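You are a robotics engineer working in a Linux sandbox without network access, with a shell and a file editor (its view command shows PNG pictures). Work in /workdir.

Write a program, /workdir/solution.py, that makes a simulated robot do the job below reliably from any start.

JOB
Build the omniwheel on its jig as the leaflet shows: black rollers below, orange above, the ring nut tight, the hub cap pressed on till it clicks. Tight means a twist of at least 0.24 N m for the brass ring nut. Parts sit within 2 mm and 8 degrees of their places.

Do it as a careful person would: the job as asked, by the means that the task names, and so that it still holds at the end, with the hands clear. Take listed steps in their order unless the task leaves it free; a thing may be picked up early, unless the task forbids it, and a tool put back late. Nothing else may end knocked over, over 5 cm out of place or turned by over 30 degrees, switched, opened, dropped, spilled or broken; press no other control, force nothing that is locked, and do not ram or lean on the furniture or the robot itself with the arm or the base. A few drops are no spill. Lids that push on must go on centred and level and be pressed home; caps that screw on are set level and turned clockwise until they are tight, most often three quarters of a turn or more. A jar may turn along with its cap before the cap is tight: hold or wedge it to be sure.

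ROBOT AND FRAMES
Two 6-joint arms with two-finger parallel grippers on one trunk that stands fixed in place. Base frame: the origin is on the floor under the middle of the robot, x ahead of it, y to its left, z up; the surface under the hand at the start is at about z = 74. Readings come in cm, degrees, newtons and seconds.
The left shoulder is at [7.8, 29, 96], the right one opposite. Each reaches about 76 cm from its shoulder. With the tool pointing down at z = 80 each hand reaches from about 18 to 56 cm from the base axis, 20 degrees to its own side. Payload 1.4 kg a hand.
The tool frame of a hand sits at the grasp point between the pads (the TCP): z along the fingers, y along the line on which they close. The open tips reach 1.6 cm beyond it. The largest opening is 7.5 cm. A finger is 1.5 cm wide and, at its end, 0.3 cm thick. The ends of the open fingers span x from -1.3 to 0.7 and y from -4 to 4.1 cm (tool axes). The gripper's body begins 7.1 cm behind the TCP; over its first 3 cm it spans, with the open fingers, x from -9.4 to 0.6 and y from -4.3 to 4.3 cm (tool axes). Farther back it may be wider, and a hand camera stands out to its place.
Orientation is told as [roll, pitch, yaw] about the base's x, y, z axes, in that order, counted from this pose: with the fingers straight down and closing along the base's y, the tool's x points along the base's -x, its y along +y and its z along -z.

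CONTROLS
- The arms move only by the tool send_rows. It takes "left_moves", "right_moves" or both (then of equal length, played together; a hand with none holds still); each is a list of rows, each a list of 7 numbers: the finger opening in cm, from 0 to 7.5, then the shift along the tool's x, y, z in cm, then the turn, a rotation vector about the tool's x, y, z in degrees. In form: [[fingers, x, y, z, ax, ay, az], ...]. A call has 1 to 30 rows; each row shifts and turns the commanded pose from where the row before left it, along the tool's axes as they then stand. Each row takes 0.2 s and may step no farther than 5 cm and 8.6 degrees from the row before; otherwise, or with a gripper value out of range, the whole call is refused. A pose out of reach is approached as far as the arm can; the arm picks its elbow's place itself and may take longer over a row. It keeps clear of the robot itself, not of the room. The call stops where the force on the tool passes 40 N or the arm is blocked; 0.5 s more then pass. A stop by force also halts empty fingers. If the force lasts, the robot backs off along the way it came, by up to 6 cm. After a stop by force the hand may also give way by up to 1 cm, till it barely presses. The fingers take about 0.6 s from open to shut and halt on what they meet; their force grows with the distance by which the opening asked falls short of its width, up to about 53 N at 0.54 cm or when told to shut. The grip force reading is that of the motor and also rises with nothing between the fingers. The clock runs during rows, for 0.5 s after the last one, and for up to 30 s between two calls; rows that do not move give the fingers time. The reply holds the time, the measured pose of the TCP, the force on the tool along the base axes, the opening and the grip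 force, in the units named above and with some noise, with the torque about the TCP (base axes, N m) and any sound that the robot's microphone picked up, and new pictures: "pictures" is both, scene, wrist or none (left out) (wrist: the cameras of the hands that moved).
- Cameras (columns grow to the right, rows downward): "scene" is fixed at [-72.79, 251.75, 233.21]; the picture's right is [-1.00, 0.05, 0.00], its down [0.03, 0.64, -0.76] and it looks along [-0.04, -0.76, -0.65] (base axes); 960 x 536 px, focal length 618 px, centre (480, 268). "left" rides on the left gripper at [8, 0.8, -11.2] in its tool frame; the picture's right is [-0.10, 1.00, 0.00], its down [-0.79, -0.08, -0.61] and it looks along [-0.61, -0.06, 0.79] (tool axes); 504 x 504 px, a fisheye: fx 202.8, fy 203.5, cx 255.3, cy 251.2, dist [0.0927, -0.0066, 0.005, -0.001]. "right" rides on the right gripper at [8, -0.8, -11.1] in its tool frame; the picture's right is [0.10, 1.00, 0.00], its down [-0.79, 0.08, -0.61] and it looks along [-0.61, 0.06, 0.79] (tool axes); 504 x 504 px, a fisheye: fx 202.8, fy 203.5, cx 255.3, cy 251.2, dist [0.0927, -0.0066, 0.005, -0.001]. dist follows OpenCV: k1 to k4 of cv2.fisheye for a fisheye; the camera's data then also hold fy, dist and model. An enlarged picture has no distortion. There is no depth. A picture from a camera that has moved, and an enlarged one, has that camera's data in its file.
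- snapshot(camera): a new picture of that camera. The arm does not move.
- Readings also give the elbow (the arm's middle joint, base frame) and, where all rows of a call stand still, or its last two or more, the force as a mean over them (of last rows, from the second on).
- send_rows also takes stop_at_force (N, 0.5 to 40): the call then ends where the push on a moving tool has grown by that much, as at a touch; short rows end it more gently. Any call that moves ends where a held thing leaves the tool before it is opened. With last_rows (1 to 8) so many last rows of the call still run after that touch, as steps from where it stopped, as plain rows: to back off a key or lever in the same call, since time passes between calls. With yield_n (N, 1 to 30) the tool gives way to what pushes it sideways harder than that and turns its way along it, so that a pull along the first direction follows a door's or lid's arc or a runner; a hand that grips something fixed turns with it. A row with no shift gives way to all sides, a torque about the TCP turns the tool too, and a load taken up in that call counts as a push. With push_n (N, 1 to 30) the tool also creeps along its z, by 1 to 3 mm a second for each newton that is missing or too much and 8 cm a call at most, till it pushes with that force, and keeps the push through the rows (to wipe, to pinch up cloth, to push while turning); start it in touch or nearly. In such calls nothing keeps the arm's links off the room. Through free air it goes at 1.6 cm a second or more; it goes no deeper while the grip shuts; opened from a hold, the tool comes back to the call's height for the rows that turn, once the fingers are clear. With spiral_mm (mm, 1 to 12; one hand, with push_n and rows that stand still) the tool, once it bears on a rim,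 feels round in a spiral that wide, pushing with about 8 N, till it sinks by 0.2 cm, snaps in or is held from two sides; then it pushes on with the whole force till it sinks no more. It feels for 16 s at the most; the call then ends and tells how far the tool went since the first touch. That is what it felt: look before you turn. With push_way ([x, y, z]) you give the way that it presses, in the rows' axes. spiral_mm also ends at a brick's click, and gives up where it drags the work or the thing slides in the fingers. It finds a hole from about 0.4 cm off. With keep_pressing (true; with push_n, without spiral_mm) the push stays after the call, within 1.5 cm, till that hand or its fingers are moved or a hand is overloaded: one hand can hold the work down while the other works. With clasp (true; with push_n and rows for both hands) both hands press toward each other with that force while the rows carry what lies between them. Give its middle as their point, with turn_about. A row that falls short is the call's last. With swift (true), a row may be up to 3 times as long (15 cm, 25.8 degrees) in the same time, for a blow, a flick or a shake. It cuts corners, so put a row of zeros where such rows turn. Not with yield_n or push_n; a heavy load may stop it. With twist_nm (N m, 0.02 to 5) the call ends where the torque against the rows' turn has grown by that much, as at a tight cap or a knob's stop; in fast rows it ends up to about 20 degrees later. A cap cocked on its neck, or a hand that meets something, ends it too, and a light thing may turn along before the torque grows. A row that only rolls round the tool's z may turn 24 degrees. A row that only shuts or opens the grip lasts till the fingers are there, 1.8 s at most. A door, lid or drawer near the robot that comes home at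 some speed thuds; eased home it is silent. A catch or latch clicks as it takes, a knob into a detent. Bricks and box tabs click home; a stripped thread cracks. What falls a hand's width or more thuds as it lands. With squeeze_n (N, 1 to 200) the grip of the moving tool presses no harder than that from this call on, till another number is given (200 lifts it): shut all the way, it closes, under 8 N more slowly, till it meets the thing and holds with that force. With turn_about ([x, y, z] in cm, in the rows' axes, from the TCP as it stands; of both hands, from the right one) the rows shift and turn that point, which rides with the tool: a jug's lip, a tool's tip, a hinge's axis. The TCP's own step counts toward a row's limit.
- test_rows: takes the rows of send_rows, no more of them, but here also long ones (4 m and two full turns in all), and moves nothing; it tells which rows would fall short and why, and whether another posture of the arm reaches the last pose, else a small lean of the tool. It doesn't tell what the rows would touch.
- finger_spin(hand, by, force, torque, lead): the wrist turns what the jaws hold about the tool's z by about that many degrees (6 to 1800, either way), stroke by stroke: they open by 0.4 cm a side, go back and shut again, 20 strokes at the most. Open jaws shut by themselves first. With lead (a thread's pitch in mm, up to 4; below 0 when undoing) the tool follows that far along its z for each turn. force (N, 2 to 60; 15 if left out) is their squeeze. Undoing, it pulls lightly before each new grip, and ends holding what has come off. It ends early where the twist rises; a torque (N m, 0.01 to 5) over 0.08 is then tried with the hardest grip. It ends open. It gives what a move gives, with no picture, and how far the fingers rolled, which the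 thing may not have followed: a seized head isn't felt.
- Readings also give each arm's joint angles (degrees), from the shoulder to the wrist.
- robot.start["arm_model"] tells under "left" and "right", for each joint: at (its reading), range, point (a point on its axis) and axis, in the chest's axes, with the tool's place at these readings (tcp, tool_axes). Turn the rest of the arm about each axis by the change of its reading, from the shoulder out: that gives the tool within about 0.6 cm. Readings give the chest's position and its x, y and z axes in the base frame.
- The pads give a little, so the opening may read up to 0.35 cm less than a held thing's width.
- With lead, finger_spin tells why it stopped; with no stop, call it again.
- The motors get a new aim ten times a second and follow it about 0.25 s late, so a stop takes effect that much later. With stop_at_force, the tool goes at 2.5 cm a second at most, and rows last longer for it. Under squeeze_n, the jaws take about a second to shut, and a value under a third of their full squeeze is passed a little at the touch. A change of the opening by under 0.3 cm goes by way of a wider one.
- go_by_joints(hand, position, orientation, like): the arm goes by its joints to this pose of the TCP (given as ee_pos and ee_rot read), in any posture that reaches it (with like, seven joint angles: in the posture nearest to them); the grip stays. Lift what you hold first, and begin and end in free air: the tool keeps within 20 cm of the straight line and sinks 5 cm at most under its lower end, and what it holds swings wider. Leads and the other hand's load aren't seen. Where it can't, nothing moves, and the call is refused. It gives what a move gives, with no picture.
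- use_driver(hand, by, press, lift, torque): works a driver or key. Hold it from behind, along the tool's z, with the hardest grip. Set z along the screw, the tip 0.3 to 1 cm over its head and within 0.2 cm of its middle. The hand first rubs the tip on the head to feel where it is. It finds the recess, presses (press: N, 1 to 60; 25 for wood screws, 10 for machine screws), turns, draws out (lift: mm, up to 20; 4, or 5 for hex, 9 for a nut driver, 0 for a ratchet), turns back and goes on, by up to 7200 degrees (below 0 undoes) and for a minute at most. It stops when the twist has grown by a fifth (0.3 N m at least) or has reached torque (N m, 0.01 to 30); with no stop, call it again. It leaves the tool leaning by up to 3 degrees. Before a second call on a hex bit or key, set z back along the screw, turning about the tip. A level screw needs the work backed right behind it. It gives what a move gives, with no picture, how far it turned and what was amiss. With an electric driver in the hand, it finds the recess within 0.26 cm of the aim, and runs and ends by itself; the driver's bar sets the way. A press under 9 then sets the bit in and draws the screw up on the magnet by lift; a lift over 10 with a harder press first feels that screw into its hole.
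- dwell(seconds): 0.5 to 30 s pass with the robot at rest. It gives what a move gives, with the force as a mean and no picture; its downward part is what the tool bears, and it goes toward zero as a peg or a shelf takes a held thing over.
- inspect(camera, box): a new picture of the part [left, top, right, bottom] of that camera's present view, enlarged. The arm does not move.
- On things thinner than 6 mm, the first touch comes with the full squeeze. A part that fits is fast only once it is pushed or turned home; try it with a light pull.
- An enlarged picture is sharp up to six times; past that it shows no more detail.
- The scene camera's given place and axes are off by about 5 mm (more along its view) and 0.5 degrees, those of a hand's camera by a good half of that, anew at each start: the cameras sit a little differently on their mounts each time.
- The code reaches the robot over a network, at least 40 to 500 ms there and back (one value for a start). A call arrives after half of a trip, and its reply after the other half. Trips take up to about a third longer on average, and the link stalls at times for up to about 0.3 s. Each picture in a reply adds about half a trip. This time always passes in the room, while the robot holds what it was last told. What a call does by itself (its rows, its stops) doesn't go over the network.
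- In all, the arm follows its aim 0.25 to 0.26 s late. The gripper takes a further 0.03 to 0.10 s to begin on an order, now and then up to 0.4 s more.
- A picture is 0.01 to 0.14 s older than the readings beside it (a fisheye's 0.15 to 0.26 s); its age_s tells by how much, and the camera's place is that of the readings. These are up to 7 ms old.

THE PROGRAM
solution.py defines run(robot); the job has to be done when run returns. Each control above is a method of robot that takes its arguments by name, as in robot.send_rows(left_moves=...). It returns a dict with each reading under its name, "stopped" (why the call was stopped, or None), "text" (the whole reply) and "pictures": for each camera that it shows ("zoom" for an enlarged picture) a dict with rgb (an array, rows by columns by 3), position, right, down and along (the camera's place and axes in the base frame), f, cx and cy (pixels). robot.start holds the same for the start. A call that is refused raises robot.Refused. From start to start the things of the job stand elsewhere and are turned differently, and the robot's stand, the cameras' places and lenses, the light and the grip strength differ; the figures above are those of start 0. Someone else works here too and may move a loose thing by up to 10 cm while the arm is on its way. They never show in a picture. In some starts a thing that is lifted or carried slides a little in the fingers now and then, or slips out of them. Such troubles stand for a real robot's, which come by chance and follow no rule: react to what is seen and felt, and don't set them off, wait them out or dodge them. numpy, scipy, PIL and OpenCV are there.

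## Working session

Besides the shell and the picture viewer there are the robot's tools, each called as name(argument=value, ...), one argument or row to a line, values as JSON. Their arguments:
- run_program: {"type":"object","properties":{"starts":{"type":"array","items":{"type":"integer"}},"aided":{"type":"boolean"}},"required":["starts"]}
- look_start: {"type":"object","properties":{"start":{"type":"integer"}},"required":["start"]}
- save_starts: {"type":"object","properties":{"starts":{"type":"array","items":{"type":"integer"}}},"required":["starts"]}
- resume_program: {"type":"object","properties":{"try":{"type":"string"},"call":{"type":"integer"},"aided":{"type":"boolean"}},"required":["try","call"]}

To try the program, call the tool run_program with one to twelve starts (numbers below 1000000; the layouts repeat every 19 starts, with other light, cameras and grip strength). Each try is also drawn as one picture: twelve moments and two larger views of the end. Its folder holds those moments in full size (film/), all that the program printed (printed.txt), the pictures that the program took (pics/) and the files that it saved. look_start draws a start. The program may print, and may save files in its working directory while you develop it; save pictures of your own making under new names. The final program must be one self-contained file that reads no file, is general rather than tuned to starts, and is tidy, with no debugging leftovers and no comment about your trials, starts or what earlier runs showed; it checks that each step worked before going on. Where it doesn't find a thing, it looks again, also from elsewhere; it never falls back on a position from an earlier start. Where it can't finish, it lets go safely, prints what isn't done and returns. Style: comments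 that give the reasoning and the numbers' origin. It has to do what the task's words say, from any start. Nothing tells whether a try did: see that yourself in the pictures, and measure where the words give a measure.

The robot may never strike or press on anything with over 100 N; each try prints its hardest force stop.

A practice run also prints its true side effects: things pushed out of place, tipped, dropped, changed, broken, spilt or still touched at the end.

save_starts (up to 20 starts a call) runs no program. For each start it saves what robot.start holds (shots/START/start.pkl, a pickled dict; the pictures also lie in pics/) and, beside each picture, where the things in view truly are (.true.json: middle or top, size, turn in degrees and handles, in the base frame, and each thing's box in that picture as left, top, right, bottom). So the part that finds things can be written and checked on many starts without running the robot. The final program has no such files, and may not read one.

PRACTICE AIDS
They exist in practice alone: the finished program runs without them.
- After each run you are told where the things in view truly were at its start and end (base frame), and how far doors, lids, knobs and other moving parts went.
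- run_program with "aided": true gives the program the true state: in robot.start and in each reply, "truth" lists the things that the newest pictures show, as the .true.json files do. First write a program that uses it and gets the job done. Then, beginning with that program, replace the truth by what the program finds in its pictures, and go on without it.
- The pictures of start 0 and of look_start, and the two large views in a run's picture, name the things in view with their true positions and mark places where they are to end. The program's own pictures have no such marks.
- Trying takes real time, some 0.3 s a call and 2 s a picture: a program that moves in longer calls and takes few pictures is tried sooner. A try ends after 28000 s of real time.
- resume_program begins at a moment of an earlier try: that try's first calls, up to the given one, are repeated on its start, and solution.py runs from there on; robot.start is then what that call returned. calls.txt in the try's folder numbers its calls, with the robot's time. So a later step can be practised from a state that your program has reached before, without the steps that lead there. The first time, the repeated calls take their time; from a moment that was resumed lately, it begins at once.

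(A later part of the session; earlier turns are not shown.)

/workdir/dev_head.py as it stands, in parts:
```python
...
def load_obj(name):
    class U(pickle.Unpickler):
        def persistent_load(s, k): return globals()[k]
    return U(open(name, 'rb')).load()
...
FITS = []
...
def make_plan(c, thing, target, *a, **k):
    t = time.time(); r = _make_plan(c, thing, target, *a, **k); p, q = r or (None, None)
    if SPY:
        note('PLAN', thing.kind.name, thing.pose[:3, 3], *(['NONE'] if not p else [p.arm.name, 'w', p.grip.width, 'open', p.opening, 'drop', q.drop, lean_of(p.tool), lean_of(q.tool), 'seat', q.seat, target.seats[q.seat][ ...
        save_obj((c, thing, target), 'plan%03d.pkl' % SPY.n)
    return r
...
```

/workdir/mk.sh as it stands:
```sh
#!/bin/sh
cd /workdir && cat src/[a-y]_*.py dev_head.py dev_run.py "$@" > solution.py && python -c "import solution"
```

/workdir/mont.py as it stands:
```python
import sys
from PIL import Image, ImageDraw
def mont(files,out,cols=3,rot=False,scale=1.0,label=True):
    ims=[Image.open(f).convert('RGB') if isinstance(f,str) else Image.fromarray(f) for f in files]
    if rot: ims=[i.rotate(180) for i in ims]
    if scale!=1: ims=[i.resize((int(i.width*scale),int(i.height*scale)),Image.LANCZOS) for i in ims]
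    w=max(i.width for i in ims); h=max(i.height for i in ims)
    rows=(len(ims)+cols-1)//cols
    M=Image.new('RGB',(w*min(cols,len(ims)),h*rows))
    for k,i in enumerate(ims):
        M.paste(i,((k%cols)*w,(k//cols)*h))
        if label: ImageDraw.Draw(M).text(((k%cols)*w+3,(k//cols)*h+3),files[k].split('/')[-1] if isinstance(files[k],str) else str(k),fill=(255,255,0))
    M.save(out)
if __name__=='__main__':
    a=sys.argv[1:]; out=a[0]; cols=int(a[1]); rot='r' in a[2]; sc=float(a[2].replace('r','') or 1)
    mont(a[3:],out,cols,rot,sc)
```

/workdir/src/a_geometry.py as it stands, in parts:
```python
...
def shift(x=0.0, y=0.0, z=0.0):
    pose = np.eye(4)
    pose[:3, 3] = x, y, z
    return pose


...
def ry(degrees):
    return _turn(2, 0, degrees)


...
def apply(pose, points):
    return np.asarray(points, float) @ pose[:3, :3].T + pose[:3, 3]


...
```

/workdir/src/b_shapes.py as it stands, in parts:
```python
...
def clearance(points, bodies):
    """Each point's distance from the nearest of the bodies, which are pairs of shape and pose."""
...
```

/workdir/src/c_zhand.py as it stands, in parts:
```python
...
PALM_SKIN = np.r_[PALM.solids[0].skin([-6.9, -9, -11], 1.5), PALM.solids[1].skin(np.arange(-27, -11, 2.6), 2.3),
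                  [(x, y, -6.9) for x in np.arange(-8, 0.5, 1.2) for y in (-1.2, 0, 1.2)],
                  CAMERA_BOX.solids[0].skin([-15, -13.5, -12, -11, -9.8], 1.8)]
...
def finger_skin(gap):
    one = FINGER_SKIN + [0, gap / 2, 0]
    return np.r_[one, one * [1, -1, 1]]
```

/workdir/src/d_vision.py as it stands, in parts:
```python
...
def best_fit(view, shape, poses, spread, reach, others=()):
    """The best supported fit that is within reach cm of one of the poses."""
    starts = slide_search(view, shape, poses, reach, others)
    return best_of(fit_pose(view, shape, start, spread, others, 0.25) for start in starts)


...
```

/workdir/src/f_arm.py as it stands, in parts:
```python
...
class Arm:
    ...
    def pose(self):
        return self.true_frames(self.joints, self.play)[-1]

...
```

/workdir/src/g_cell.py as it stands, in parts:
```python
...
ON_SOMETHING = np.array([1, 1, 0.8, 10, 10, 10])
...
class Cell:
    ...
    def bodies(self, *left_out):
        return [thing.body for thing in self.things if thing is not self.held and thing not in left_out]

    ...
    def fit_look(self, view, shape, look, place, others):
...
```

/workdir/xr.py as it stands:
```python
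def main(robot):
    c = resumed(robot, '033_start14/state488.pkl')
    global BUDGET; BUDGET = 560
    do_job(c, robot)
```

```bash
cd /workdir && cat dev_head.py dev_run.py x7.py lib.py | head -260; ls runs/040_start146 | tr '\n' ' '
```

```text
# ================================================================ development only
import pickle, time, traceback, sys, os
np.set_printoptions(precision=2, suppress=True, linewidth=200)
LOG = []; BUDGET = 1400
NOTES = open('notes.txt', 'w') if os.getcwd() != '/workdir' else sys.stdout
SPY = None
class Spy:
    def __init__(s, robot):
        global SPY
        s.r = robot; s.start = robot.start; s.Refused = robot.Refused; s.n = 0; s.clock = 0; s.wait = 0; SPY = s; s.t0 = time.time(); s.pic = 0
    def __getattr__(s, name):
        def call(**kw):
            if s.n >= BUDGET: raise RuntimeError('call budget used up')
            t = time.time(); r = getattr(s.r, name)(**kw); s.wait += time.time() - t; s.n += 1; s.clock = r.get('clock', s.clock)
            LOG.append(('call', s.n, name, kw, {k: v for k, v in r.items() if k != 'pictures'}))
            if r.get('stopped'): note('   STOPPED', r['stopped'])
            if 'out of reach' in r['text']: note('!short')
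            for k in r:
                if 'sound' in k or 'hear' in k: note('   SOUND', k, r[k])
            return r
        return call
def note(*a):
    print('[%d %.0f]' % (SPY.n, SPY.clock) if SPY else '', *[round(float(x), 2) if isinstance(x, (float, np.floating)) else x for x in a], file=NOTES, flush=True)
def dump():
    pickle.dump(LOG, open('log.pkl', 'wb'))
def _named(): return {k: v for k, v in globals().items() if isinstance(v, (Kind, Shape))}
def save_obj(obj, name):
    ids = {id(v): k for k, v in _named().items()}
    class P(pickle.Pickler):
        def persistent_id(s, o):
            if isinstance(o, Spy): return 'SPY'
            if isinstance(o, type) and globals().get(o.__name__) is o: return o.__name__
            return ids.get(id(o))
    with open(name, 'wb') as f: P(f).dump(obj)
def load_obj(name):
    class U(pickle.Unpickler):
        def persistent_load(s, k): return globals()[k]
    return U(open(name, 'rb')).load()
def _view_state(v):
    d = {k: x for k, x in v.__dict__.items() if k not in ('smooth', 'slope_x', 'slope_y')}; d['rgb'] = cv2.imencode('.png', v.rgb)[1]; return d
def _view_restore(v, d):
    View.__init__(v, dict(rgb=cv2.imdecode(d['rgb'], 1), f=d['focal'][0], fy=d['focal'][1], cx=d['centre'][0] + .5, cy=d['centre'][1] + .5, dist=d['fisheye']), d['pose'], d['hand'])
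View.__getstate__ = _view_state; View.__setstate__ = _view_restore
def _arm_state(a):
    d = dict(a.__dict__); d['lens'] = {k: v for k, v in a.lens.items() if k != 'rgb'}; return d
def _arm_restore(a, d): a.__dict__.update(d); a.lens['rgb'] = np.zeros((504, 504, 3), np.uint8)
Arm.__getstate__ = _arm_state; Arm.__setstate__ = _arm_restore
def drawn(view, items, others=(), text=''):
    im = view.rgb.copy()
    for k, (sh, T) in enumerate(items):
        e = visible_edges(view, sh, T, [b for j, b in enumerate(items) if j != k] + list(others), most=900)
        for u in view.pixels(apply(T, e[:, :3])): cv2.circle(im, (int(u[0] * 16), int(u[1] * 16)), 10, [(255, 255, 0), (255, 0, 255), (0, 255, 255), (255, 0, 0)][k % 4], -1, cv2.LINE_AA, 4)
    im = np.ascontiguousarray(im[::-1, ::-1]); cv2.putText(im, text, (5, 30), 0, 0.55, (255, 255, 255), 1, cv2.LINE_AA); return im
def shot(tag, view, items, others=(), text=''):
    cv2.imwrite('o%03d_%s.jpg' % (view.n, tag.replace(' ', '_')), drawn(view, items, others, text)[..., ::-1])
FITS = []
_fit_pose = fit_pose
def fit_pose(*a, **k):
    f = _fit_pose(*a, **k); FITS.append(f); del FITS[:-20]; return f
def wrap(cls, name):
    def deco(fn):
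        old = getattr(cls, name); setattr(cls, name, lambda *a, **k: fn(old, *a, **k))
    return deco
@wrap(Arm, 'learn')
def _(old, arm, seen, true, *a):
    before = arm.pose; old(arm, seen, true, *a)
    note('  learn', arm.name, len(arm.sightings), 'miss', difference(true, seen), 'left', difference(true, arm.pose @ inv(before) @ seen), 'd4', arm.errors[9])
@wrap(Arm, 'find_mount')
def _(old, arm):
    r = old(arm); note('mount', arm.name, r, max(f.support for f in FITS[-3:]), difference(arm.told_mount, arm.mount)); return r
@wrap(Cell, 'measure')
def _(old, c, view, kind, place, others):
    b = old(c, view, kind, place, others)
    note(' measure', kind.name, c.working.name, place, b.pose[:3, 3], 'tilt', tilt_of(b.pose), 'sup', b.support, 'col', coloured(c.working, [view], kind, b.pose, others))
    if SPY:
        shot('measure', view, [(kind.shape, b.pose)], others, '%s %.2f' % (kind.name, b.support))
        save_obj((c.working.mat, view, kind, 0, place, others, b), 'm%03d.pkl' % SPY.n)
    return b
@wrap(Cell, 'refine')
def _(old, c, arm, view, thing):
    was = thing.pose; cov = thing.covariance; del FITS[:]; r = old(c, arm, view, thing); s = max(f.support for f in FITS)
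    note(' refine', thing.kind.name, arm.name, r, 'sup', s, 'moved', difference(was, thing.pose), 'at', thing.pose[:3, 3])
    if SPY:
        shot('refine', view, [thing.body], c.bodies(thing), '%s %.2f %s' % (thing.kind.name, s, r))
        save_obj((arm.mat, view, thing.kind, was, cov, c.bodies(thing), thing.pose), 'r%03d.pkl' % SPY.n)
    return r
@wrap(Cell, 'carve_clutter')
def _(old, c, glances):
    old(c, glances)
    if SPY: save_obj([g.view for g in glances], 'glances%03d.pkl' % SPY.n)
def lean_of(T): return 'p%.0f/r%.0f' % (np.degrees(np.arcsin(-T[2, 0])), np.degrees(np.arcsin(T[2, 1])))
_make_plan = make_plan
def make_plan(c, thing, target, *a, **k):
    t = time.time(); r = _make_plan(c, thing, target, *a, **k); p, q = r or (None, None)
    if SPY:
        note('PLAN', thing.kind.name, thing.pose[:3, 3], *(['NONE'] if not p else [p.arm.name, 'w', p.grip.width, 'open', p.opening, 'drop', q.drop, lean_of(p.tool), lean_of(q.tool), 'seat', q.seat, target.seats[q.seat][:3, 3] - c.things[0].pose[:3, 3]]), '%.1fs' % (time.time() - t))
        save_obj((c, thing, target), 'plan%03d.pkl' % SPY.n)
    return r
@wrap(Arm, 'glide')
def _(old, arm, goal, *a, **k):
    d = difference(arm.pose, goal); q0 = arm.joints; r = old(arm, goal, *a, **k); e = difference(goal, arm.pose)
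    LOG.append(('glide', SPY.n if SPY else 0, arm.side, q0, arm.joints_for(goal), arm.joints, arm.burden, d, e, k))
    note('    glide', d[:3], 'err', e[:3], 'rot', norm(e[3:]), 'F', arm.force, 'Tz', arm.torque[2]); return r
@wrap(Assembler, 'height_in_seat')
def _(old, c, arm, seat):
    r = old(c, arm, seat); note('  HEIGHT', r); return r
@wrap(Assembler, 'line_up')
def _(old, c, arm, seat, **k):
    r = old(c, arm, seat, **k)
    if r is None: note('!lineup none')
    else:
        S = c.seats_of(c.held.kind)[seat]; d = difference(r[0] @ c.in_hand, arm.pose @ c.in_hand)
        note('  LINE at', d[:3] @ S[:3, :3], d[3:] @ S[:3, :3], 'drop', r[1])
    return r
@wrap(Assembler, 'lower')
def _(old, c, arm, goal, drop):
    n = SPY.n; r = old(c, arm, goal, drop); note('  lowered', r, arm.pose[2, 3] - goal[2, 3], 'wiggles', SPY.n - n - sum(l[0] == 'glide' and l[1] > n for l in LOG)); return r
@wrap(Assembler, 'sits')
def _(old, c, arm, views, part):
    r = old(c, arm, views, part); b = best_of(FITS[-3:])
    note('  sits' if r else '!doubt', part.kind.name, part.seat, FITS[-4].support, b.support, difference(np.eye(4), inv(part.pose) @ b.pose))
    if not r and SPY: save_obj((c, arm, views, part), 'sits%03d.pkl' % SPY.n)
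    return r
@wrap(Assembler, 'work_on')
def _(old, c, kind):
    save_obj(c, 'state%03d.pkl' % SPY.n)
    try: old(c, kind)
    except Slipped: note('!SLIPPED', c.working.pose[:3, 3], c.working.gap); raise
    finally: dump()
    save_obj(c, 'state%03d.pkl' % SPY.n)
@wrap(Arm, 'set_fingers')
def _(old, arm, opening, **k):
    r = old(arm, opening, **k); note('   fingers', opening, '->', arm.gap, r[arm.name + '_gripper_force']); return r
@wrap(Assembler, 'pick_up')
def _(old, c, thing, pick):
    r = old(c, thing, pick)
    if not r: note('!nopick')
    return r
@wrap(Assembler, 'survey')
def _(old, c):
    old(c); note('!survey lacks', *[k.name for k in SEARCH_ORDER if len(c.every(k)) < k.count])
@wrap(Assembler, 'sight_held')
def _(old, c, view, tool):
    was = c.in_hand; del FITS[:]; r = old(c, view, tool); note('  held', r, 'sup', max(f.support for f in FITS), 'off', difference(was, c.in_hand), 'gap', c.working.gap)
    if SPY: shot('work', view, [t.body for t in [c.jig] + c.wheel()] + [(c.held.kind.shape, tool @ c.in_hand)])
    return r
@wrap(Assembler, 'sight_work')
def _(old, c, view, doubtful=None):
    if SPY: save_obj((c, view, doubtful), 'h%03d_%d.pkl' % (SPY.n, view.n) if view.n != SPY.n else 'h%03d.pkl' % SPY.n)
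    del FITS[:]; r = old(c, view, doubtful); P = raised(c.jig.pose, 4)
    note('  work', r is not None, 'sup', np.array([f.support for f in FITS]), 'off', r is not None and difference(P, r @ P))
    if SPY: shot('work', view, [t.body for t in [c.jig] + c.wheel()])
    return r
@wrap(View, '__init__')
def _(old, v, *a):
    old(v, *a); v.n = SPY.n if SPY else 0
@wrap(Assembler, 'insert')
def _(old, c, arm, place):
    if SPY: save_obj((c, arm, place), 'inst%03d.pkl' % SPY.n)
    r = old(c, arm, place)
    if not r: note('!NOT INSERTED')
    return r
@wrap(Assembler, 'finish_off')
def _(old, c, thing, seat):
    if SPY: save_obj((c, thing, seat), 'fin%03d.pkl' % SPY.n)
    old(c, thing, seat); note('INSTALLED' if thing.seat is not None else 'NOT SEATED', thing.kind.name)
@wrap(Assembler, 'sight_nut')
def _(old, c, arm, nut):
    r = old(c, arm, nut); note('NUT', r[1], best_of(FITS[-2:]).support, tilt_of(nut.pose)); return r
@wrap(Arm, 'follow')
def _(old, arm, *legs, **k):
    r = old(arm, *legs, **k)
    if k.get('press'): note('    push', k['press'], 'F', arm.force, 'T', arm.torque, 'yaw', yaw_of(arm.pose @ rz(90)), 'lag', difference(arm.aim, arm.told_pose), 'z', arm.pose[2, 3], 'gap', arm.gap)
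    return r
_widest_stroke = widest_stroke
def widest_stroke(c, nut):
    r = _widest_stroke(c, nut); note('!stroke', r[0].name, 180 - tilt_of(r[1].tool), r[2] - r[3]); return r
_reach_over = reach_over
def reach_over(c, thing):
    r = _reach_over(c, thing); note('REACH', thing.kind.name, thing.middle, 'axis', wrapped(yaw_of(thing.pose) - heading_to(c.nearer_arm(thing.middle), thing.middle), 180), r and (r[0].name, 180 - tilt_of(r[1]), r[2])); return r
@wrap(Assembler, 'right_wheel')
def _(old, c, arm):
    note('!right_wheel'); n = SPY.n; save_obj(c, 'rw%03d.pkl' % n); old(c, arm); note('  righted' if SPY.n > n + 3 else '  upright', [(round(f.support, 2), round(tilt_of(f.pose), 1)) for f in FITS[-4:]])
def resumed(robot, path):
    o = load_obj('/workdir/runs/' + path); c = o[0] if isinstance(o, tuple) else o
    c.__class__ = Assembler; robot.n = int(''.join(filter(str.isdigit, path.split('/')[-1])))
    return o
@wrap(Arm, 'read')
def _(old, arm, reply):
    arm.force = np.array(reply[arm.name + "_wrist_force"]); return old(arm, reply)
_run = run
def do_job(assembler, robot):
    global Assembler
    A = Assembler; 
    for stage in (assembler.build, assembler.clear_off):
        try: stage()
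        except (Unfinished, robot.Refused) as trouble: print("Stopped:", trouble)
    print("missing", [k.name for k in assembler.missing()])
def run(robot):
    global NOTES
    NOTES = open('notes.txt', 'w')
    robot = Spy(robot)
    try: main(robot)
    except Exception: print(traceback.format_exc()[-250:]); traceback.print_exc(file=NOTES)
    note('END real %.0f wait %.0f' % (time.time() - robot.t0, robot.wait))
    dump()
def main(robot):
    _run(robot)
import glob, glob as _g, pickle, time, sys, os, json, re
for _f in sorted(_g.glob('/workdir/src/[a-y]_*.py'))+['/workdir/dev_head.py']: exec(compile(open(_f).read(),_f,'exec'))
from mont import mont
np.set_printoptions(precision=2,suppress=True,linewidth=220)
class R0: start=pickle.load(open('/workdir/shots/0/start.pkl','rb'))
def truth(layout):
    out={}
    for f in _g.glob('/workdir/shots/%d/pics/*.true.json'%layout):
        j=json.load(open(f)); j=j if isinstance(j,list) else next(v for v in j.values() if isinstance(v,list))
        for t in j:
            if 'centre' in t: out[(t['name'],tuple(np.round(t['centre'],1)))]=t.get('yaw',0)
    for f in _g.glob('/workdir/runs/007_start%d/out.pkl'%(layout+19)):
        for c in pickle.load(open(f,'rb')):
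            for t in c['truth']: out[(t['name'],tuple(np.round(t['centre'],1)))]=t.get('yaw',0)
    res=[]
    for (n,c),y in out.items():
        if not any(n==m and norm(np.array(c)-d)<.5 for m,d,_ in res): res.append((n,np.array(c),y))
    return res
calls.txt film film.png fin096.pkl fin121.pkl fin151.pkl fin180.pkl fin213.pkl fin234.pkl fin263.pkl glances076.pkl glances462.pkl h085.pkl h088.pkl h094.pkl h100.pkl h100_98.pkl h110.pkl h113.pkl h119.pkl h125.pkl h125_123.pkl h142.pkl h147.pkl h149.pkl h155.pkl h155_153.pkl h169.pkl h171.pkl h178.pkl h184.pkl h184_182.pkl h194.pkl h197.pkl h206.pkl h211.pkl h217.pkl h217_215.pkl h226.pkl h230.pkl h232.pkl h238.pkl h238_236.pkl h251.pkl h253.pkl h261.pkl h267.pkl h267_265.pkl inst083.pkl inst108.pkl inst139.pkl inst167.pkl inst192.pkl inst224.pkl inst249.pkl log.pkl m044.pkl m045.pkl m046.pkl m048.pkl m050.pkl m051.pkl m052.pkl m053.pkl m057.pkl m059.pkl m061.pkl m063.pkl m064.pkl m065.pkl m067.pkl m069.pkl m071.pkl m073.pkl m075.pkl m076.pkl m320.pkl m322.pkl m326.pkl m330.pkl m334.pkl m338.pkl m340.pkl m341.pkl m346.pkl m348.pkl m353.pkl m355.pkl m359.pkl m363.pkl m367.pkl m371.pkl m375.pkl m379.pkl m383.pkl m387.pkl m391.pkl m395.pkl m397.pkl m399.pkl m401.pkl m403.pkl m405.pkl m406.pkl m411.pkl m413.pkl m417.pkl m418.pkl m422.pkl m460.pkl m462.pkl m463.pkl m467.pkl m471.pkl m475.pkl m479.pkl m484.pkl m486.pkl m488.pkl m490.pkl m494.pkl m498.pkl m500.pkl m502.pkl m504.pkl m506.pkl m510.pkl m514.pkl m519.pkl m521.pkl m525.pkl m529.pkl m533.pkl m537.pkl m541.pkl m545.pkl m547.pkl m549.pkl m553.pkl m557.pkl m561.pkl m565.pkl m567.pkl m569.pkl m571.pkl m572.pkl m574.pkl m575.pkl m580.pkl m582.pkl m586.pkl m590.pkl m594.pkl m598.pkl m602.pkl m606.pkl m608.pkl m610.pkl m614.pkl m618.pkl m622.pkl notes.txt o044_measure.jpg o045_measure.jpg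 o046_measure.jpg o048_measure.jpg o050_measure.jpg o051_measure.jpg o052_measure.jpg o053_measure.jpg o057_measure.jpg o059_measure.jpg o061_measure.jpg o063_measure.jpg o064_measure.jpg o065_measure.jpg o067_measure.jpg o069_measure.jpg o071_measure.jpg o073_measure.jpg o075_measure.jpg o076_measure.jpg o078_refine.jpg o080_refine.jpg o085_work.jpg o088_work.jpg o094_work.jpg o098_work.jpg o100_work.jpg o102_refine.jpg o104_refine.jpg o110_work.jpg o113_work.jpg o119_work.jpg o123_work.jpg o125_work.jpg o127_refine.jpg o129_refine.jpg o142_work.jpg o147_work.jpg o149_work.jpg o153_work.jpg o155_work.jpg o157_refine.jpg o159_refine.jpg o169_work.jpg o171_work.jpg o178_work.jpg o182_work.jpg o184_work.jpg o186_refine.jpg o188_refine.jpg o194_work.jpg o197_work.jpg o206_work.jpg o211_work.jpg o215_work.jpg o217_work.jpg o219_refine.jpg o221_refine.jpg o226_work.jpg o230_work.jpg o232_work.jpg o236_work.jpg o238_work.jpg o240_refine.jpg o242_refine.jpg o251_work.jpg o253_work.jpg o261_work.jpg o265_work.jpg o267_work.jpg o269_refine.jpg o271_refine.jpg o278_refine.jpg o280_refine.jpg o287_refine.jpg o289_refine.jpg o296_refine.jpg o298_refine.jpg o305_refine.jpg o307_refine.jpg o320_measure.jpg o322_measure.jpg o322_refine.jpg o326_measure.jpg o326_refine.jpg o330_measure.jpg o330_refine.jpg o334_measure.jpg o334_refine.jpg o338_measure.jpg o338_refine.jpg o340_measure.jpg o340_refine.jpg o341_measure.jpg o341_refine.jpg o346_measure.jpg o348_measure.jpg o348_refine.jpg o353_measure.jpg o355_measure.jpg o355_refine.jpg o359_measure.jpg o359_refine.jpg o363_measure.jpg o363_refine.jpg o367_measure.jpg o367_refine.jpg o371_measure.jpg o371_refine.jpg o375_measure.jpg o375_refine.jpg o379_measure.jpg o379_refine.jpg o383_measure.jpg o383_refine.jpg o387_measure.jpg o387_refine.jpg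 o391_measure.jpg o391_refine.jpg o395_measure.jpg o395_refine.jpg o397_measure.jpg o397_refine.jpg o399_measure.jpg o399_refine.jpg o401_measure.jpg o401_refine.jpg o403_measure.jpg o403_refine.jpg o405_measure.jpg o405_refine.jpg o406_measure.jpg o406_refine.jpg o411_measure.jpg o413_measure.jpg o417_measure.jpg o418_measure.jpg o422_measure.jpg o460_measure.jpg o462_measure.jpg o463_measure.jpg o463_refine.jpg o467_measure.jpg o467_refine.jpg o471_measure.jpg o471_refine.jpg o475_measure.jpg o475_refine.jpg o479_measure.jpg o479_refine.jpg o484_measure.jpg o486_measure.jpg o486_refine.jpg o488_measure.jpg o488_refine.jpg o490_measure.jpg o490_refine.jpg o494_measure.jpg o494_refine.jpg o498_measure.jpg o498_refine.jpg o500_measure.jpg o500_refine.jpg o502_measure.jpg o502_refine.jpg o504_measure.jpg o504_refine.jpg o506_measure.jpg o506_refine.jpg o510_measure.jpg o510_refine.jpg o514_measure.jpg o514_refine.jpg o519_measure.jpg o521_measure.jpg o521_refine.jpg o525_measure.jpg o525_refine.jpg o529_measure.jpg o529_refine.jpg o533_measure.jpg o533_refine.jpg o537_measure.jpg o537_refine.jpg o541_measure.jpg o541_refine.jpg o545_measure.jpg o545_refine.jpg o547_measure.jpg o547_refine.jpg o549_measure.jpg o549_refine.jpg o553_measure.jpg o553_refine.jpg o557_measure.jpg o557_refine.jpg o561_measure.jpg o561_refine.jpg o565_measure.jpg o565_refine.jpg o567_measure.jpg o567_refine.jpg o569_measure.jpg o569_refine.jpg o571_measure.jpg o571_refine.jpg o572_measure.jpg o572_refine.jpg o574_measure.jpg o574_refine.jpg o575_measure.jpg o575_refine.jpg o580_measure.jpg o582_measure.jpg o582_refine.jpg o586_measure.jpg o586_refine.jpg o590_measure.jpg o590_refine.jpg o594_measure.jpg o594_refine.jpg o598_measure.jpg o598_refine.jpg o602_measure.jpg o602_refine.jpg o606_measure.jpg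 o606_refine.jpg o608_measure.jpg o608_refine.jpg o610_measure.jpg o610_refine.jpg o614_measure.jpg o614_refine.jpg o618_measure.jpg o618_refine.jpg o622_measure.jpg o622_refine.jpg pics plan078.pkl plan102.pkl plan127.pkl plan157.pkl plan186.pkl plan219.pkl plan240.pkl plan269.pkl plan278.pkl plan287.pkl plan296.pkl plan305.pkl plan322.pkl plan330.pkl plan338.pkl plan355.pkl plan363.pkl plan371.pkl plan379.pkl plan387.pkl plan395.pkl plan399.pkl plan403.pkl plan463.pkl plan471.pkl plan486.pkl plan490.pkl plan498.pkl plan502.pkl plan506.pkl plan521.pkl plan529.pkl plan537.pkl plan545.pkl plan549.pkl plan557.pkl plan565.pkl plan569.pkl plan572.pkl plan582.pkl plan590.pkl plan598.pkl plan606.pkl plan610.pkl plan618.pkl printed.txt r078.pkl r080.pkl r102.pkl r104.pkl r127.pkl r129.pkl r157.pkl r159.pkl r186.pkl r188.pkl r219.pkl r221.pkl r240.pkl r242.pkl r269.pkl r271.pkl r278.pkl r280.pkl r287.pkl r289.pkl r296.pkl r298.pkl r305.pkl r307.pkl r322.pkl r326.pkl r330.pkl r334.pkl r338.pkl r340.pkl r341.pkl r348.pkl r355.pkl r359.pkl r363.pkl r367.pkl r371.pkl r375.pkl r379.pkl r383.pkl r387.pkl r391.pkl r395.pkl r397.pkl r399.pkl r401.pkl r403.pkl r405.pkl r406.pkl r463.pkl r467.pkl r471.pkl r475.pkl r479.pkl r486.pkl r488.pkl r490.pkl r494.pkl r498.pkl r500.pkl r502.pkl r504.pkl r506.pkl r510.pkl r514.pkl r521.pkl r525.pkl r529.pkl r533.pkl r537.pkl r541.pkl r545.pkl r547.pkl r549.pkl r553.pkl r557.pkl r561.pkl r565.pkl r567.pkl r569.pkl r571.pkl r572.pkl r574.pkl r575.pkl r582.pkl r586.pkl r590.pkl r594.pkl r598.pkl r602.pkl r606.pkl r608.pkl r610.pkl r614.pkl r618.pkl r622.pkl solution.py state076.pkl state100.pkl state125.pkl state155.pkl state184.pkl state217.pkl state238.pkl state267.pkl state276.pkl state285.pkl state294.pkl state303.pkl state320.pkl state326.pkl state334.pkl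 state340.pkl state346.pkl state353.pkl state359.pkl state367.pkl state375.pkl state383.pkl state391.pkl state397.pkl state401.pkl state405.pkl state422.pkl state462.pkl state467.pkl state475.pkl state484.pkl state488.pkl state494.pkl state500.pkl state504.pkl state510.pkl state519.pkl state525.pkl state533.pkl state541.pkl state547.pkl state553.pkl state561.pkl state567.pkl state571.pkl state574.pkl state580.pkl state586.pkl state594.pkl state602.pkl state608.pkl state614.pkl state622.pkl 
```

```bash
cd /workdir && cat > t1.py <<'E'
from lib import *
ims=[]
for n in (320,322,326,330,334,340,375,397):
    mat,view,kind,_,place,others,b=load_obj('runs/040_start146/m%03d.pkl'%n)
    c=load_obj('runs/040_start146/state320.pkl')
    out=[]
    for look in kind.looks:
        del FITS[:]
        f=c.fit_look(view,kind.shape,look,place,others)
        out.append((round(f.support,2), f.pose[:3,3], round(np.degrees(np.arcsin(abs(f.pose[2,0]))),1), [round(x.support,2) for x in FITS]))
    f=best_fit(view,kind.shape,shift(*place)@shift(z=1.6)@ry(90)[None],ON_SOMETHING,2.2,others)
    out.append((round(f.support,2), f.pose[:3,3], round(np.degrees(np.arcsin(abs(f.pose[2,0]))),1)))
    print(n,*out,sep='\n   ')
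E
python t1.py; cat src/d_vision.py
```

```text
320
   (np.float64(0.48), array([57.3 ,  5.3 , 75.19]), np.float64(0.2), [np.float64(0.44), np.float64(0.43), np.float64(0.3), np.float64(0.48)])
   (np.float64(0.46), array([57.78,  5.33, 74.79]), np.float64(69.8), [np.float64(0.37), np.float64(0.46), np.float64(0.45), np.float64(0.24)])
   (np.float64(0.86), array([57.17,  5.29, 75.26]), np.float64(89.3))
322
   (np.float64(0.38), array([57.65,  4.75, 74.92]), np.float64(0.0), [np.float64(0.47), np.float64(0.47), np.float64(0.46), np.float64(0.38)])
   (np.float64(0.38), array([56.78,  5.21, 75.44]), np.float64(52.0), [np.float64(0.36), np.float64(0.28), np.float64(0.31), np.float64(0.38)])
   (np.float64(0.85), array([57.28,  4.92, 75.36]), np.float64(88.6))
326
   (np.float64(0.29), array([57.36,  5.78, 74.03]), np.float64(2.7), [np.float64(0.27), np.float64(0.29), np.float64(0.24), np.float64(0.19)])
   (np.float64(0.31), array([57.03,  4.7 , 74.94]), np.float64(67.9), [np.float64(0.24), np.float64(0.26), np.float64(0.31), np.float64(0.19)])
   (np.float64(0.82), array([57.14,  5.08, 74.8 ]), np.float64(89.5))
330
   (np.float64(0.47), array([57.43,  4.87, 75.02]), np.float64(9.4), [np.float64(0.47), np.float64(0.47), np.float64(0.46), np.float64(0.36)])
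   (np.float64(0.36), array([57.31,  4.92, 75.15]), np.float64(62.4), [np.float64(0.33), np.float64(0.36), np.float64(0.29), np.float64(0.25)])
   (np.float64(0.83), array([57.15,  4.99, 75.32]), np.float64(88.9))
334
   (np.float64(0.3), array([57.52,  6.39, 74.06]), np.float64(8.1), [np.float64(0.22), np.float64(0.26), np.float64(0.3), np.float64(0.2)])
   (np.float64(0.31), array([57.21,  4.86, 75.09]), np.float64(67.5), [np.float64(0.3), np.float64(0.27), np.float64(0.31), np.float64(0.22)])
   (np.float64(0.79), array([57.27,  5.07, 75.06]), np.float64(89.4))
340
   (np.float64(0.33), array([57.27,  5.17, 75.03]), np.float64(0.1), [np.float64(0.32), np.float64(0.32), np.float64(0.33), np.float64(0.33)])
   (np.float64(0.28), array([55.99,  5.27, 75.56]), np.float64(45.9), [np.float64(0.28), np.float64(0.19), np.float64(0.25), np.float64(0.21)])
   (np.float64(0.82), array([56.98,  5.21, 75.2 ]), np.float64(89.3))
375
   (np.float64(0.26), array([57.27,  5.15, 75.01]), np.float64(0.0), [np.float64(0.3), np.float64(0.32), np.float64(0.23), np.float64(0.26)])
   (np.float64(0.27), array([56.98,  4.35, 74.91]), np.float64(41.7), [np.float64(0.27), np.float64(0.15), np.float64(0.22), np.float64(0.18)])
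   (np.float64(0.83), array([57.21,  5.03, 75.17]), np.float64(89.4))
397
   (np.float64(0.41), array([56.94,  6.92, 75.03]), np.float64(0.0), [np.float64(0.26), np.float64(0.21), np.float64(0.38), np.float64(0.41)])
   (np.float64(0.35), array([57.95,  6.87, 75.25]), np.float64(51.5), [np.float64(0.38), np.float64(0.31), np.float64(0.3), np.float64(0.35)])
   (0.0, array([56.89,  7.1 , 75.57]), np.float64(90.0))


# ---------------------------------------------------------------- pictures

class Camera:
    """A picture's lens at a pose (x right, y down, z ahead). hand: the bodies of the hand that carries it."""

    def __init__(self, picture, pose, hand=()):
        self.pose, self.hand = pose, list(hand)
        self.focal = np.array([picture["f"], picture.get("fy", picture["f"])])
        self.centre = np.array([picture["cx"], picture["cy"]]) - 0.5
        self.fisheye = picture.get("dist")
        self.size = np.array(picture["rgb"].shape[1::-1])

    def _bent(self, angle):
        return angle * np.polyval(np.r_[self.fisheye[::-1], 1], angle ** 2)

    def pixels(self, points):
        local = apply(inv(self.pose), points)
        if self.fisheye is None:
            return self.centre + self.focal * local[..., :2] / np.maximum(local[..., 2:], 1e-3)
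        angle = np.arctan2(norm(local[..., :2]), local[..., 2])
        return self.centre + self.focal * unit(local[..., :2]) * self._bent(np.minimum(angle, 1.6))[..., None]

    def rays(self, pixels):
        flat = (np.asarray(pixels, float) - self.centre) / self.focal
        if self.fisheye is not None:
            angles = np.linspace(0, 1.5, 300)
            flat = unit(flat) * np.tan(np.interp(norm(flat), self._bent(angles), angles))[..., None]
        return unit(np.concatenate([flat, np.ones_like(flat[..., :1])], -1)) @ self.pose[:3, :3].T

    def on_plane(self, pixels, z):
        rays, eye = self.rays(pixels), self.pose[:3, 3]
        return eye + rays * (z - eye[2]) / np.minimum(rays[..., 2:], -1e-3)

    def shows(self, pixels, border=3):
        return ((pixels > border) & (pixels < self.size - 1 - border)).all(-1)

    def facing(self, centre, offsets):
        """Points at these offsets from the centre, in the plane that faces the camera."""
        sight = unit(centre - self.pose[:3, 3])
        across = unit(np.cross(sight, self.pose[:3, 1]))
        return centre + offsets @ [across, np.cross(sight, across)]

    def scale_at(self, point):
        """Pixels per cm."""
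        return self.focal[0] / norm(point - self.pose[:3, 3])


class View(Camera):
    """A picture with its camera."""

    def __init__(self, picture, pose, hand=()):
        super().__init__(picture, pose, hand)
        self.rgb = picture["rgb"]
        self.smooth = cv2.GaussianBlur(self.rgb.astype(np.float32), (0, 0), 0.9)
        # Slopes are scaled by the brightness round about, so that edges in the shade count too.
        gain = 1 / np.sqrt(cv2.GaussianBlur(self.smooth.mean(2), (0, 0), 6) + 10)[..., None]
        self.slope_x = cv2.Sobel(self.smooth, cv2.CV_32F, 1, 0) / 8 * gain
        self.slope_y = cv2.Sobel(self.smooth, cv2.CV_32F, 0, 1) / 8 * gain

    def move(self, motion):
        self.pose = motion @ self.pose
        self.hand = [(shape, motion @ pose) for shape, pose in self.hand]

    def edge_strength(self, pixels, normals):
        """The colour's change along the normals, and across them. pixels: n x m x 2."""
        grid = pixels.astype(np.float32)
        dx, dy = (cv2.remap(slope, grid, None, cv2.INTER_LINEAR) for slope in (self.slope_x, self.slope_y))
        nx, ny = normals[:, None, :1], normals[:, None, 1:]
        return norm(dx * nx + dy * ny), norm(dx * ny - dy * nx)


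FAINT_EDGE = 0.22   # slope at which an edge counts by half; the cameras' grain gives about 0.08
SIGHT_STEPS = np.cumsum(np.linspace(0.08, 0.45, 44))    # 12 cm along a line of sight, which passes the tallest part


def edge_weight(along, across):
    """From 0 to 1 with the edge's contrast; 0 where it runs over 30 degrees off the expected direction."""
    square = np.maximum(along ** 2 - 3 * across ** 2, 0)
    return square / (along ** 2 + FAINT_EDGE ** 2)


def visible_edges(view, shape, pose, others=(), most=700):
    """The shape's edges (in its own frame) that neither it nor the other bodies hide."""
    eye = view.pose[:3, 3]
    edges = shape.edges_from(apply(inv(pose), eye))
    edges = edges[view.shows(view.pixels(apply(pose, edges[:, :3])))]
    if len(edges) > most:
        edges = edges[np.linspace(0, len(edges) - 1, most).astype(int)]
    points = apply(pose, edges[:, :3])
    sight = points[:, None] + unit(eye - points)[:, None] * SIGHT_STEPS[:, None]
    return edges[(clearance(sight, [(shape, pose), *view.hand, *others]) > -0.025).all(1)]


def projected(view, edges, pose):
    """Pixels of the edge points and the edges' normals in the picture."""
    edges = moved_edges(pose, edges)
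    pixels = view.pixels(edges[:, :3])
    return pixels, unit(view.pixels(edges[:, :3] + 0.01 * edges[:, 3:]) - pixels)[:, ::-1] * [1, -1]


def edge_candidates(view, pixels, normals, reach):
    """For each point, offsets along its normal and a weight that is above zero at edges only."""
    offsets = np.arange(-np.ceil(reach) - 1, np.ceil(reach) + 2)
    along, across = view.edge_strength(pixels[:, None] + normals[:, None] * offsets[:, None], normals)
    before, here, after = along[:, :-2], along[:, 1:-1], along[:, 2:]
    peak = (here > before) & (here >= after)
    fraction = np.where(peak, (after - before) / np.maximum(2 * (2 * here - before - after), 1e-9), 0)
    return offsets[1:-1] + fraction, peak * edge_weight(here, across[:, 1:-1])


class Fit:
    """A fitted pose. support: the share of the visible edges that the picture bears out."""

    def __init__(self, pose, covariance, support=0.0):
        self.pose, self.covariance, self.support = pose, covariance, support


def edge_evidence(view, edges, pose, window):
    """The picture's edges near each model point, and how that point moves across them with the pose."""
    pixels, normals = projected(view, edges, pose)
    slopes = np.stack([((view.pixels(apply(nudged(pose, step), edges[:, :3])) - pixels) * normals).sum(1)
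                       for step in 0.01 * np.eye(6)], 1) / 0.01
    return (*edge_candidates(view, pixels, normals, 3 * window), slopes)


def fit_pose(views, shape, pose, spread, others=(), reach=0.2):
    """Draws the shape's edges onto those of one or more pictures, from a pose that is within reach cm of them.

    spread: how far off that pose may be, as six standard deviations in the outer axes or as their
    covariance. Each model point weighs all picture edges near it, in a window that narrows from round to round.
    """
    views = views if isinstance(views, list) else [views]
    expected, spread = pose, np.asarray(spread, float)
    covariance = spread if spread.ndim == 2 else np.diag(spread ** 2)
    prior = np.linalg.inv(covariance)
    widest = max(2.0, reach * views[0].scale_at(apply(pose, shape.middle)))
    for round_, window in enumerate(np.r_[np.geomspace(widest, 1.0, 7), 1.0]):
        if round_ % 3 == 0:
            in_sight = [(view, visible_edges(view, shape, pose, others)) for view in views]
            in_sight = [(view, edges) for view, edges in in_sight if len(edges) >= 12]
            if not in_sight:
                return Fit(pose, covariance)
        offsets, strengths, slopes = map(np.vstack, zip(*[edge_evidence(view, edges, pose, window) for view, edges in in_sight]))
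        step, so_far = np.zeros(6), difference(expected, pose)
        for _ in range(5):
            nearness = strengths * np.exp(-0.5 * ((offsets - (slopes @ step)[:, None]) / window) ** 2)
            # Neighbouring points err alike, so all of them together count as some thirty measurements.
            weights = nearness / (nearness.sum(1, keepdims=True) + 0.2) / window ** 2 * 30 / max(len(slopes), 100)
            information = slopes.T @ (slopes * weights.sum(1, keepdims=True))
            step = np.linalg.solve(information + prior, slopes.T @ (weights * offsets).sum(1) - prior @ so_far)
        pose = nudged(pose, step)
    # Less than 3 cm of edge could fit by chance, and counts for less.
    return Fit(pose, np.linalg.inv(information + prior), nearness.max(1).sum() / max(len(nearness), 3 / EDGE_STEP))


def best_of(fits):
    return max(fits, key=lambda fit: fit.support)


def slide_search(view, shape, poses, reach, others=(), keep=3):
    """Slides the edges of each pose over the picture by up to reach cm; gives the best poses."""
    middle = apply(poses[0], shape.middle)
    scale = view.scale_at(middle)
    cell = max(2, round(0.1 * scale))
    span = int(reach * scale / cell) + 1
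    maps = []       # one for each direction of an edge, in cells of about 1 mm
    for nx, ny in polar(1, np.arange(0, 180, 22.5)).astype(np.float32):
        along = norm(view.slope_x * nx + view.slope_y * ny)
        weight = edge_weight(along / 2, norm(view.slope_x * ny - view.slope_y * nx) / 2)
        small = cv2.resize(weight, None, fx=1 / cell, fy=1 / cell, interpolation=cv2.INTER_AREA)
        # Taking off the wider surroundings keeps clutter from attracting the model.
        maps.append(np.pad(cv2.GaussianBlur(small, (0, 0), 0.8) - 0.7 * cv2.GaussianBlur(small, (0, 0), 4), span + 1))
    windows = np.lib.stride_tricks.sliding_window_view(np.array(maps), (2 * span + 1,) * 2, axis=(1, 2))
    found = []
    for pose in poses:
        edges = visible_edges(view, shape, pose, others, most=350)
        if len(edges) < 12:
            continue
        pixels, normals = projected(view, edges, pose)
        layer = np.round(np.degrees(np.arctan2(normals[:, 1], normals[:, 0])) / 22.5).astype(int) % 8
        column, row = ((pixels + 0.5) / cell).astype(int).T + 1
        score = windows[layer, row, column].mean(0)
        down, right = np.array(np.unravel_index(score.argmax(), score.shape)) - span
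        middle = apply(pose, shape.middle)
        there = view.on_plane(view.pixels(middle) + cell * np.array([right, down]), middle[2])
        found.append((score.max(), shift(*(there - middle)) @ pose))
    return [pose for _, pose in sorted(found, key=lambda entry: -entry[0])[:keep]] or poses[:1]


def best_fit(view, shape, poses, spread, reach, others=()):
    """The best supported fit that is within reach cm of one of the poses."""
    starts = slide_search(view, shape, poses, reach, others)
    return best_of(fit_pose(view, shape, start, spread, others, 0.25) for start in starts)


def own_pixels(view, shape, pose, others=()):
    """Rows and columns of a sample of the pixels that would show this body."""
    middle, eye = apply(pose, shape.middle), view.pose[:3, 3]
    plane = view.facing(middle, shape.radius * np.mgrid[-1:1:22j, -1:1:22j].reshape(2, -1).T)
    sight = plane[:, None] + unit(plane - eye)[:, None] * np.arange(-shape.radius - 8, shape.radius, 0.25)[:, None]
    inside = clearance(sight, [(shape, pose)]) < -0.05
    hidden = np.cumsum(clearance(sight, [*view.hand, *others]) < 0, axis=1) > 0
    pixels = view.pixels(plane[(inside & ~hidden).any(1)])
    return tuple(np.round(pixels[view.shows(pixels)]).astype(int).T[::-1])
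```

```bash
cd /workdir && grep -H "measure .* roller" runs/0[2-4]*/notes.txt | awk '{for(i=1;i<=NF;i++){if($i=="tilt")t=$(i+1); if($i=="sup")s=$(i+1)}; if(t>25 && s>0.45) print}' | cut -c1-200 | head -40; ls runs | sed 's/_start.*//' | sort -u | tr '\n' ' '; cat res.sh; df -h /workdir | tail -1
```

```text
runs/030_start3/notes.txt:[70 86]  measure black roller left [40.5 27.  74. ] [40.08 26.88 75.36] tilt 52.13 sup 0.67 col 0.98
runs/031_start3/notes.txt:[71 86]  measure black roller left [40. 27. 74.] [40.18 26.83 75.48] tilt 57.98 sup 0.67 col 0.97
runs/032_start3/notes.txt:[73 95]  measure black roller left [40.5 27.  74. ] [40.12 26.88 75.56] tilt 58.08 sup 0.68 col 0.95
runs/033_start11/notes.txt:[84 112]  measure black roller right [75.  -9.  74.8] [ 74.88 -11.    76.3 ] tilt 58.14 sup 0.46 col 0.07
runs/033_start9/notes.txt:[307 482]  measure black roller left [67.08  8.39 73.76] [67.34  7.95 75.84] tilt 59.49 sup 0.67 col 0.97
runs/038_start104/notes.txt:[536 905]  measure orange roller left [49.5 15.5 80.6] [49.57 15.34 81.28] tilt 26.83 sup 0.61 col 0.96
runs/038_start108/notes.txt:[550 995]  measure orange roller right [ 48. -14.  74.] [ 47.73 -14.17  75.73] tilt 43.23 sup 0.84 col 1.0
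runs/039_start117/notes.txt:[71 85]  measure orange roller left [67.   9.5 74. ] [65.44 11.78 75.39] tilt 52.04 sup 0.78 col 0.0
runs/039_start117/notes.txt:[75 89]  measure black roller left [40. 27. 74.] [40.18 26.71 75.34] tilt 58.37 sup 0.68 col 0.53
runs/039_start117/notes.txt:[88 113]  measure orange roller right [ 75.5 -10.5  76. ] [80.59 -6.39 75.45] tilt 51.94 sup 0.47 col 0.05
runs/040_start125/notes.txt:[527 978]  measure orange roller left [40.5  2.  74.8] [40.39  2.02 76.4 ] tilt 49.49 sup 0.68 col 0.82
runs/040_start125/notes.txt:[529 981]  measure orange roller left [40.39  2.02 75.02] [40.47  1.95 75.69] tilt 58.53 sup 0.81 col 0.96
runs/040_start136/notes.txt:[74 111]  measure black roller left [40.5 27.  74. ] [40.2  26.94 75.34] tilt 52.19 sup 0.62 col 0.98
runs/040_start136/notes.txt:[252 443]  measure black roller left [40.12 26.84 74.01] [40.06 26.89 75.42] tilt 52.31 sup 0.48 col 0.97
002 003 004 005 006 007 008 009 010 011 012 013 014 015 016 017 018 019 020 021 022 023 024 025 026 027 028 029 030 031 032 033 034 035 036 037 038 039 040 #!/bin/sh
cd /workdir; cat > xr.py <<E
def main(robot):
    c = resumed(robot, '$1')
    $2
    do_job(c, robot)
E
./mk.sh xr.py
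/dev/vda        252G   17G   66G  20% /
```

```bash
cd /workdir && cat > t2.py <<'E'
from lib import *
c,thing,target=load_obj('runs/040_start146/plan127.pkl')
for t in c.things: print(t.kind.name,t.middle)
p,q=make_plan(c,thing,target,12)
print(p.tool,p.opening)
pts=apply(p.tool,PALM_SKIN); print('palm low',pts[:,2].min(), pts[pts[:,2].argmin()], clearance(pts,c.bodies()).min())
pts=apply(p.tool,finger_skin(p.opening)); print('finger low',pts[pts[:,2].argsort()[:3]], clearance(pts,c.bodies(thing)).min())
L=pickle.load(open('runs/040_start146/log.pkl','rb'))
for l in L:
    if l[0]=='call' and 130<=l[1]<=134: print(l[1],np.array(l[3].get('left_moves')).round(2).tolist(),{k:v for k,v in l[4].items() if k.startswith('left')})
E
python t2.py; grep -n "" runs/040_start146/calls.txt | sed -n 128,133p; python mont.py m.jpg 3 1 runs/040_start146/o127_refine.jpg runs/040_start146/o129_refine.jpg runs/040_start146/film/04_191s.png
```

```text
jig [48.31 10.2  75.5 ]
rack [47.64 -9.   74.8 ]
blue disc [60.39 -3.48 75.31]
hub cap [ 58.38 -18.69  74.58]
orange roller [71.19 -1.01 75.2 ]
orange roller [ 47.51 -14.18  76.01]
orange roller [38.06 -7.3  74.99]
orange roller [ 38.89 -19.55  75.06]
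black roller [39.08 -1.74 75.03]
rack [48.87 29.2  74.88]
white disc [59.91 15.95 75.24]
grey disc [48.31 10.2  77.8 ]
hub [48.31 10.2  80.61]
ring nut [38.84  6.98 74.52]
orange roller [41.65  6.15 75.06]
orange roller [69.66  7.08 75.02]
black roller [44.72 19.99 75.  ]
black roller [30.42 15.79 75.08]
black roller [81.78 29.93 75.11]
black roller [40.32 22.66 75.01]
black roller [39.24 28.19 74.97]
[[-0.47  0.77  0.43 29.93]
 [ 0.67  0.63 -0.39 16.22]
 [-0.57  0.1  -0.81 76.15]
 [ 0.    0.    0.    1.  ]] 3.5
palm low 78.30407455995706 [19.18 24.98 78.3 ] 1.5
finger low [[28.76 14.73 74.29]
 [28.87 14.81 74.31]
 [28.98 14.9  74.32]] 1.5
130 [[3.5, 0.51, -0.15, 0.24, 0.13, 0.42, -0.05], [3.5, 0.46, -0.04, 0.35, 0.03, 0.21, -0.11], [3.5, -0.0, -0.0, -0.0, -0.0, -0.0, 0.0], [3.5, -0.38, 0.07, -0.09, -0.24, -0.46, 0.03]] {'left_ee_pos': [29.66, 15.17, 77.64], 'left_ee_rot': [8.5, -34.4, -55.9], 'left_wrist_force': [2.3, -1.2, -2.6], 'left_ft_torque': [0.07, 0.04, -0.02], 'left_finger_gap': 3.45, 'left_gripper_force': 0.0, 'left_joint angles': [31.9, 8.4, 0.0, 157.8, -21.2, 84.6, -19.7], 'left_elbow': [11.07, 26.58, 122.18], "left joints allow a turn about the tool's z of": [100.0, -20.0]}
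131 [[3.5, -0.18, 0.17, -0.05, -0.36, -0.22, -0.18], [3.5, -0.0, 0.0, -0.0, 0.0, 0.0, -0.0], [3.5, 0.18, -0.17, 0.05, 0.36, 0.22, 0.18]] {'left_ee_pos': [29.84, 15.17, 77.7], 'left_ee_rot': [8.6, -34.8, -55.6], 'left_wrist_force': [0.6, 0.2, 1.7], 'left_ft_torque': [0.02, -0.01, 0.06], 'left_finger_gap': 3.45, 'left_gripper_force': 0.1, 'left_joint angles': [31.8, 8.4, 0.0, 157.8, -21.6, 84.8, -19.4], 'left_elbow': [11.07, 26.58, 122.18], "left joints allow a turn about the tool's z of": [100.0, -30.0]}
132 [[3.5, 0.21, -0.06, 0.19, 0.05, 0.11, 0.02], [3.5, 0.21, -0.07, 0.18, 0.05, 0.11, 0.02], [3.5, 0.22, -0.06, 0.18, 0.06, 0.11, 0.02], [3.5, 0.17, -0.04, 0.23, 0.01, 0.05, 0.01], [3.5, 0.17, -0.03, 0.22, 0.02, 0.03, 0.02], [3.5, 0.17, -0.03, 0.24, 0.01, 0.03, 0.02], [3.5, 0.17, -0.03, 0.23, 0.01, 0.04, 0.02], [3.5, 0.0, -0.0, -0.0, 0.0, -0.0, 0.0], [3.5, -0.37, 0.11, -0.07, -0.21, -0.48, -0.13]] {'left_ee_pos': [29.64, 15.21, 75.99], 'left_ee_rot': [8.4, -34.3, -55.6], 'left_wrist_force': [-0.3, 0.1, 0.7], 'left_ft_torque': [-0.04, 0.03, -0.05], 'left_finger_gap': 3.45, 'left_gripper_force': 0.0, 'left_joint angles': [32.0, 13.9, 0.0, 158.5, -27.4, 84.9, -19.4], 'left_elbow': [13.13, 25.6, 121.72], "left joints allow a turn about the tool's z of": [100.0, -20.0]}
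133 [[3.5, -0.08, 0.11, 0.06, 0.0, -0.13, 0.04], [3.5, -0.09, 0.1, 0.07, 0.01, -0.13, 0.05], [3.5, 0.0, 0.0, -0.0, -0.0, 0.0, 0.0], [3.5, 0.05, -0.06, -0.08, -0.08, 0.07, -0.08]] {'left_ee_pos': [29.68, 15.26, 75.98], 'left_ee_rot': [8.3, -34.4, -55.5], 'left_wrist_force': [-2.4, 1.7, 2.3], 'left_ft_torque': [-0.04, 0.04, -0.02], 'left_finger_gap': 3.48, 'left_gripper_force': 0.7, 'left_joint angles': [31.8, 14.0, 0.0, 158.5, -27.4, 84.7, -19.5], 'left_elbow': [13.13, 25.6, 121.72], "left joints allow a turn about the tool's z of": [100.0, -30.0]}
134 [[3.5, -0.1, 0.04, 0.07, -0.13, -0.13, 0.15], [3.5, 0.0, 0.0, -0.0, 0.0, 0.0, -0.0], [3.5, 0.09, -0.06, -0.07, 0.16, 0.13, -0.12]] {'left_ee_pos': [29.65, 15.22, 75.98], 'left_ee_rot': [8.4, -34.3, -55.6], 'left_wrist_force': [-0.9, 0.9, 4.3], 'left_ft_torque': [-0.01, 0.13, 0.02], 'left_finger_gap': 3.47, 'left_gripper_force': 0.0, 'left_joint angles': [31.9, 14.0, 0.0, 158.5, -27.4, 84.8, -19.4], 'left_elbow': [13.13, 25.6, 121.72], "left joints allow a turn about the tool's z of": [100.0, -20.0]}
128:128 187.6 s send_rows
129:129 187.7 s inspect
130:130 189.5 s send_rows
131:131 190.7 s send_rows
132:132 192.9 s send_rows
133:133 194.4 s send_rows
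```

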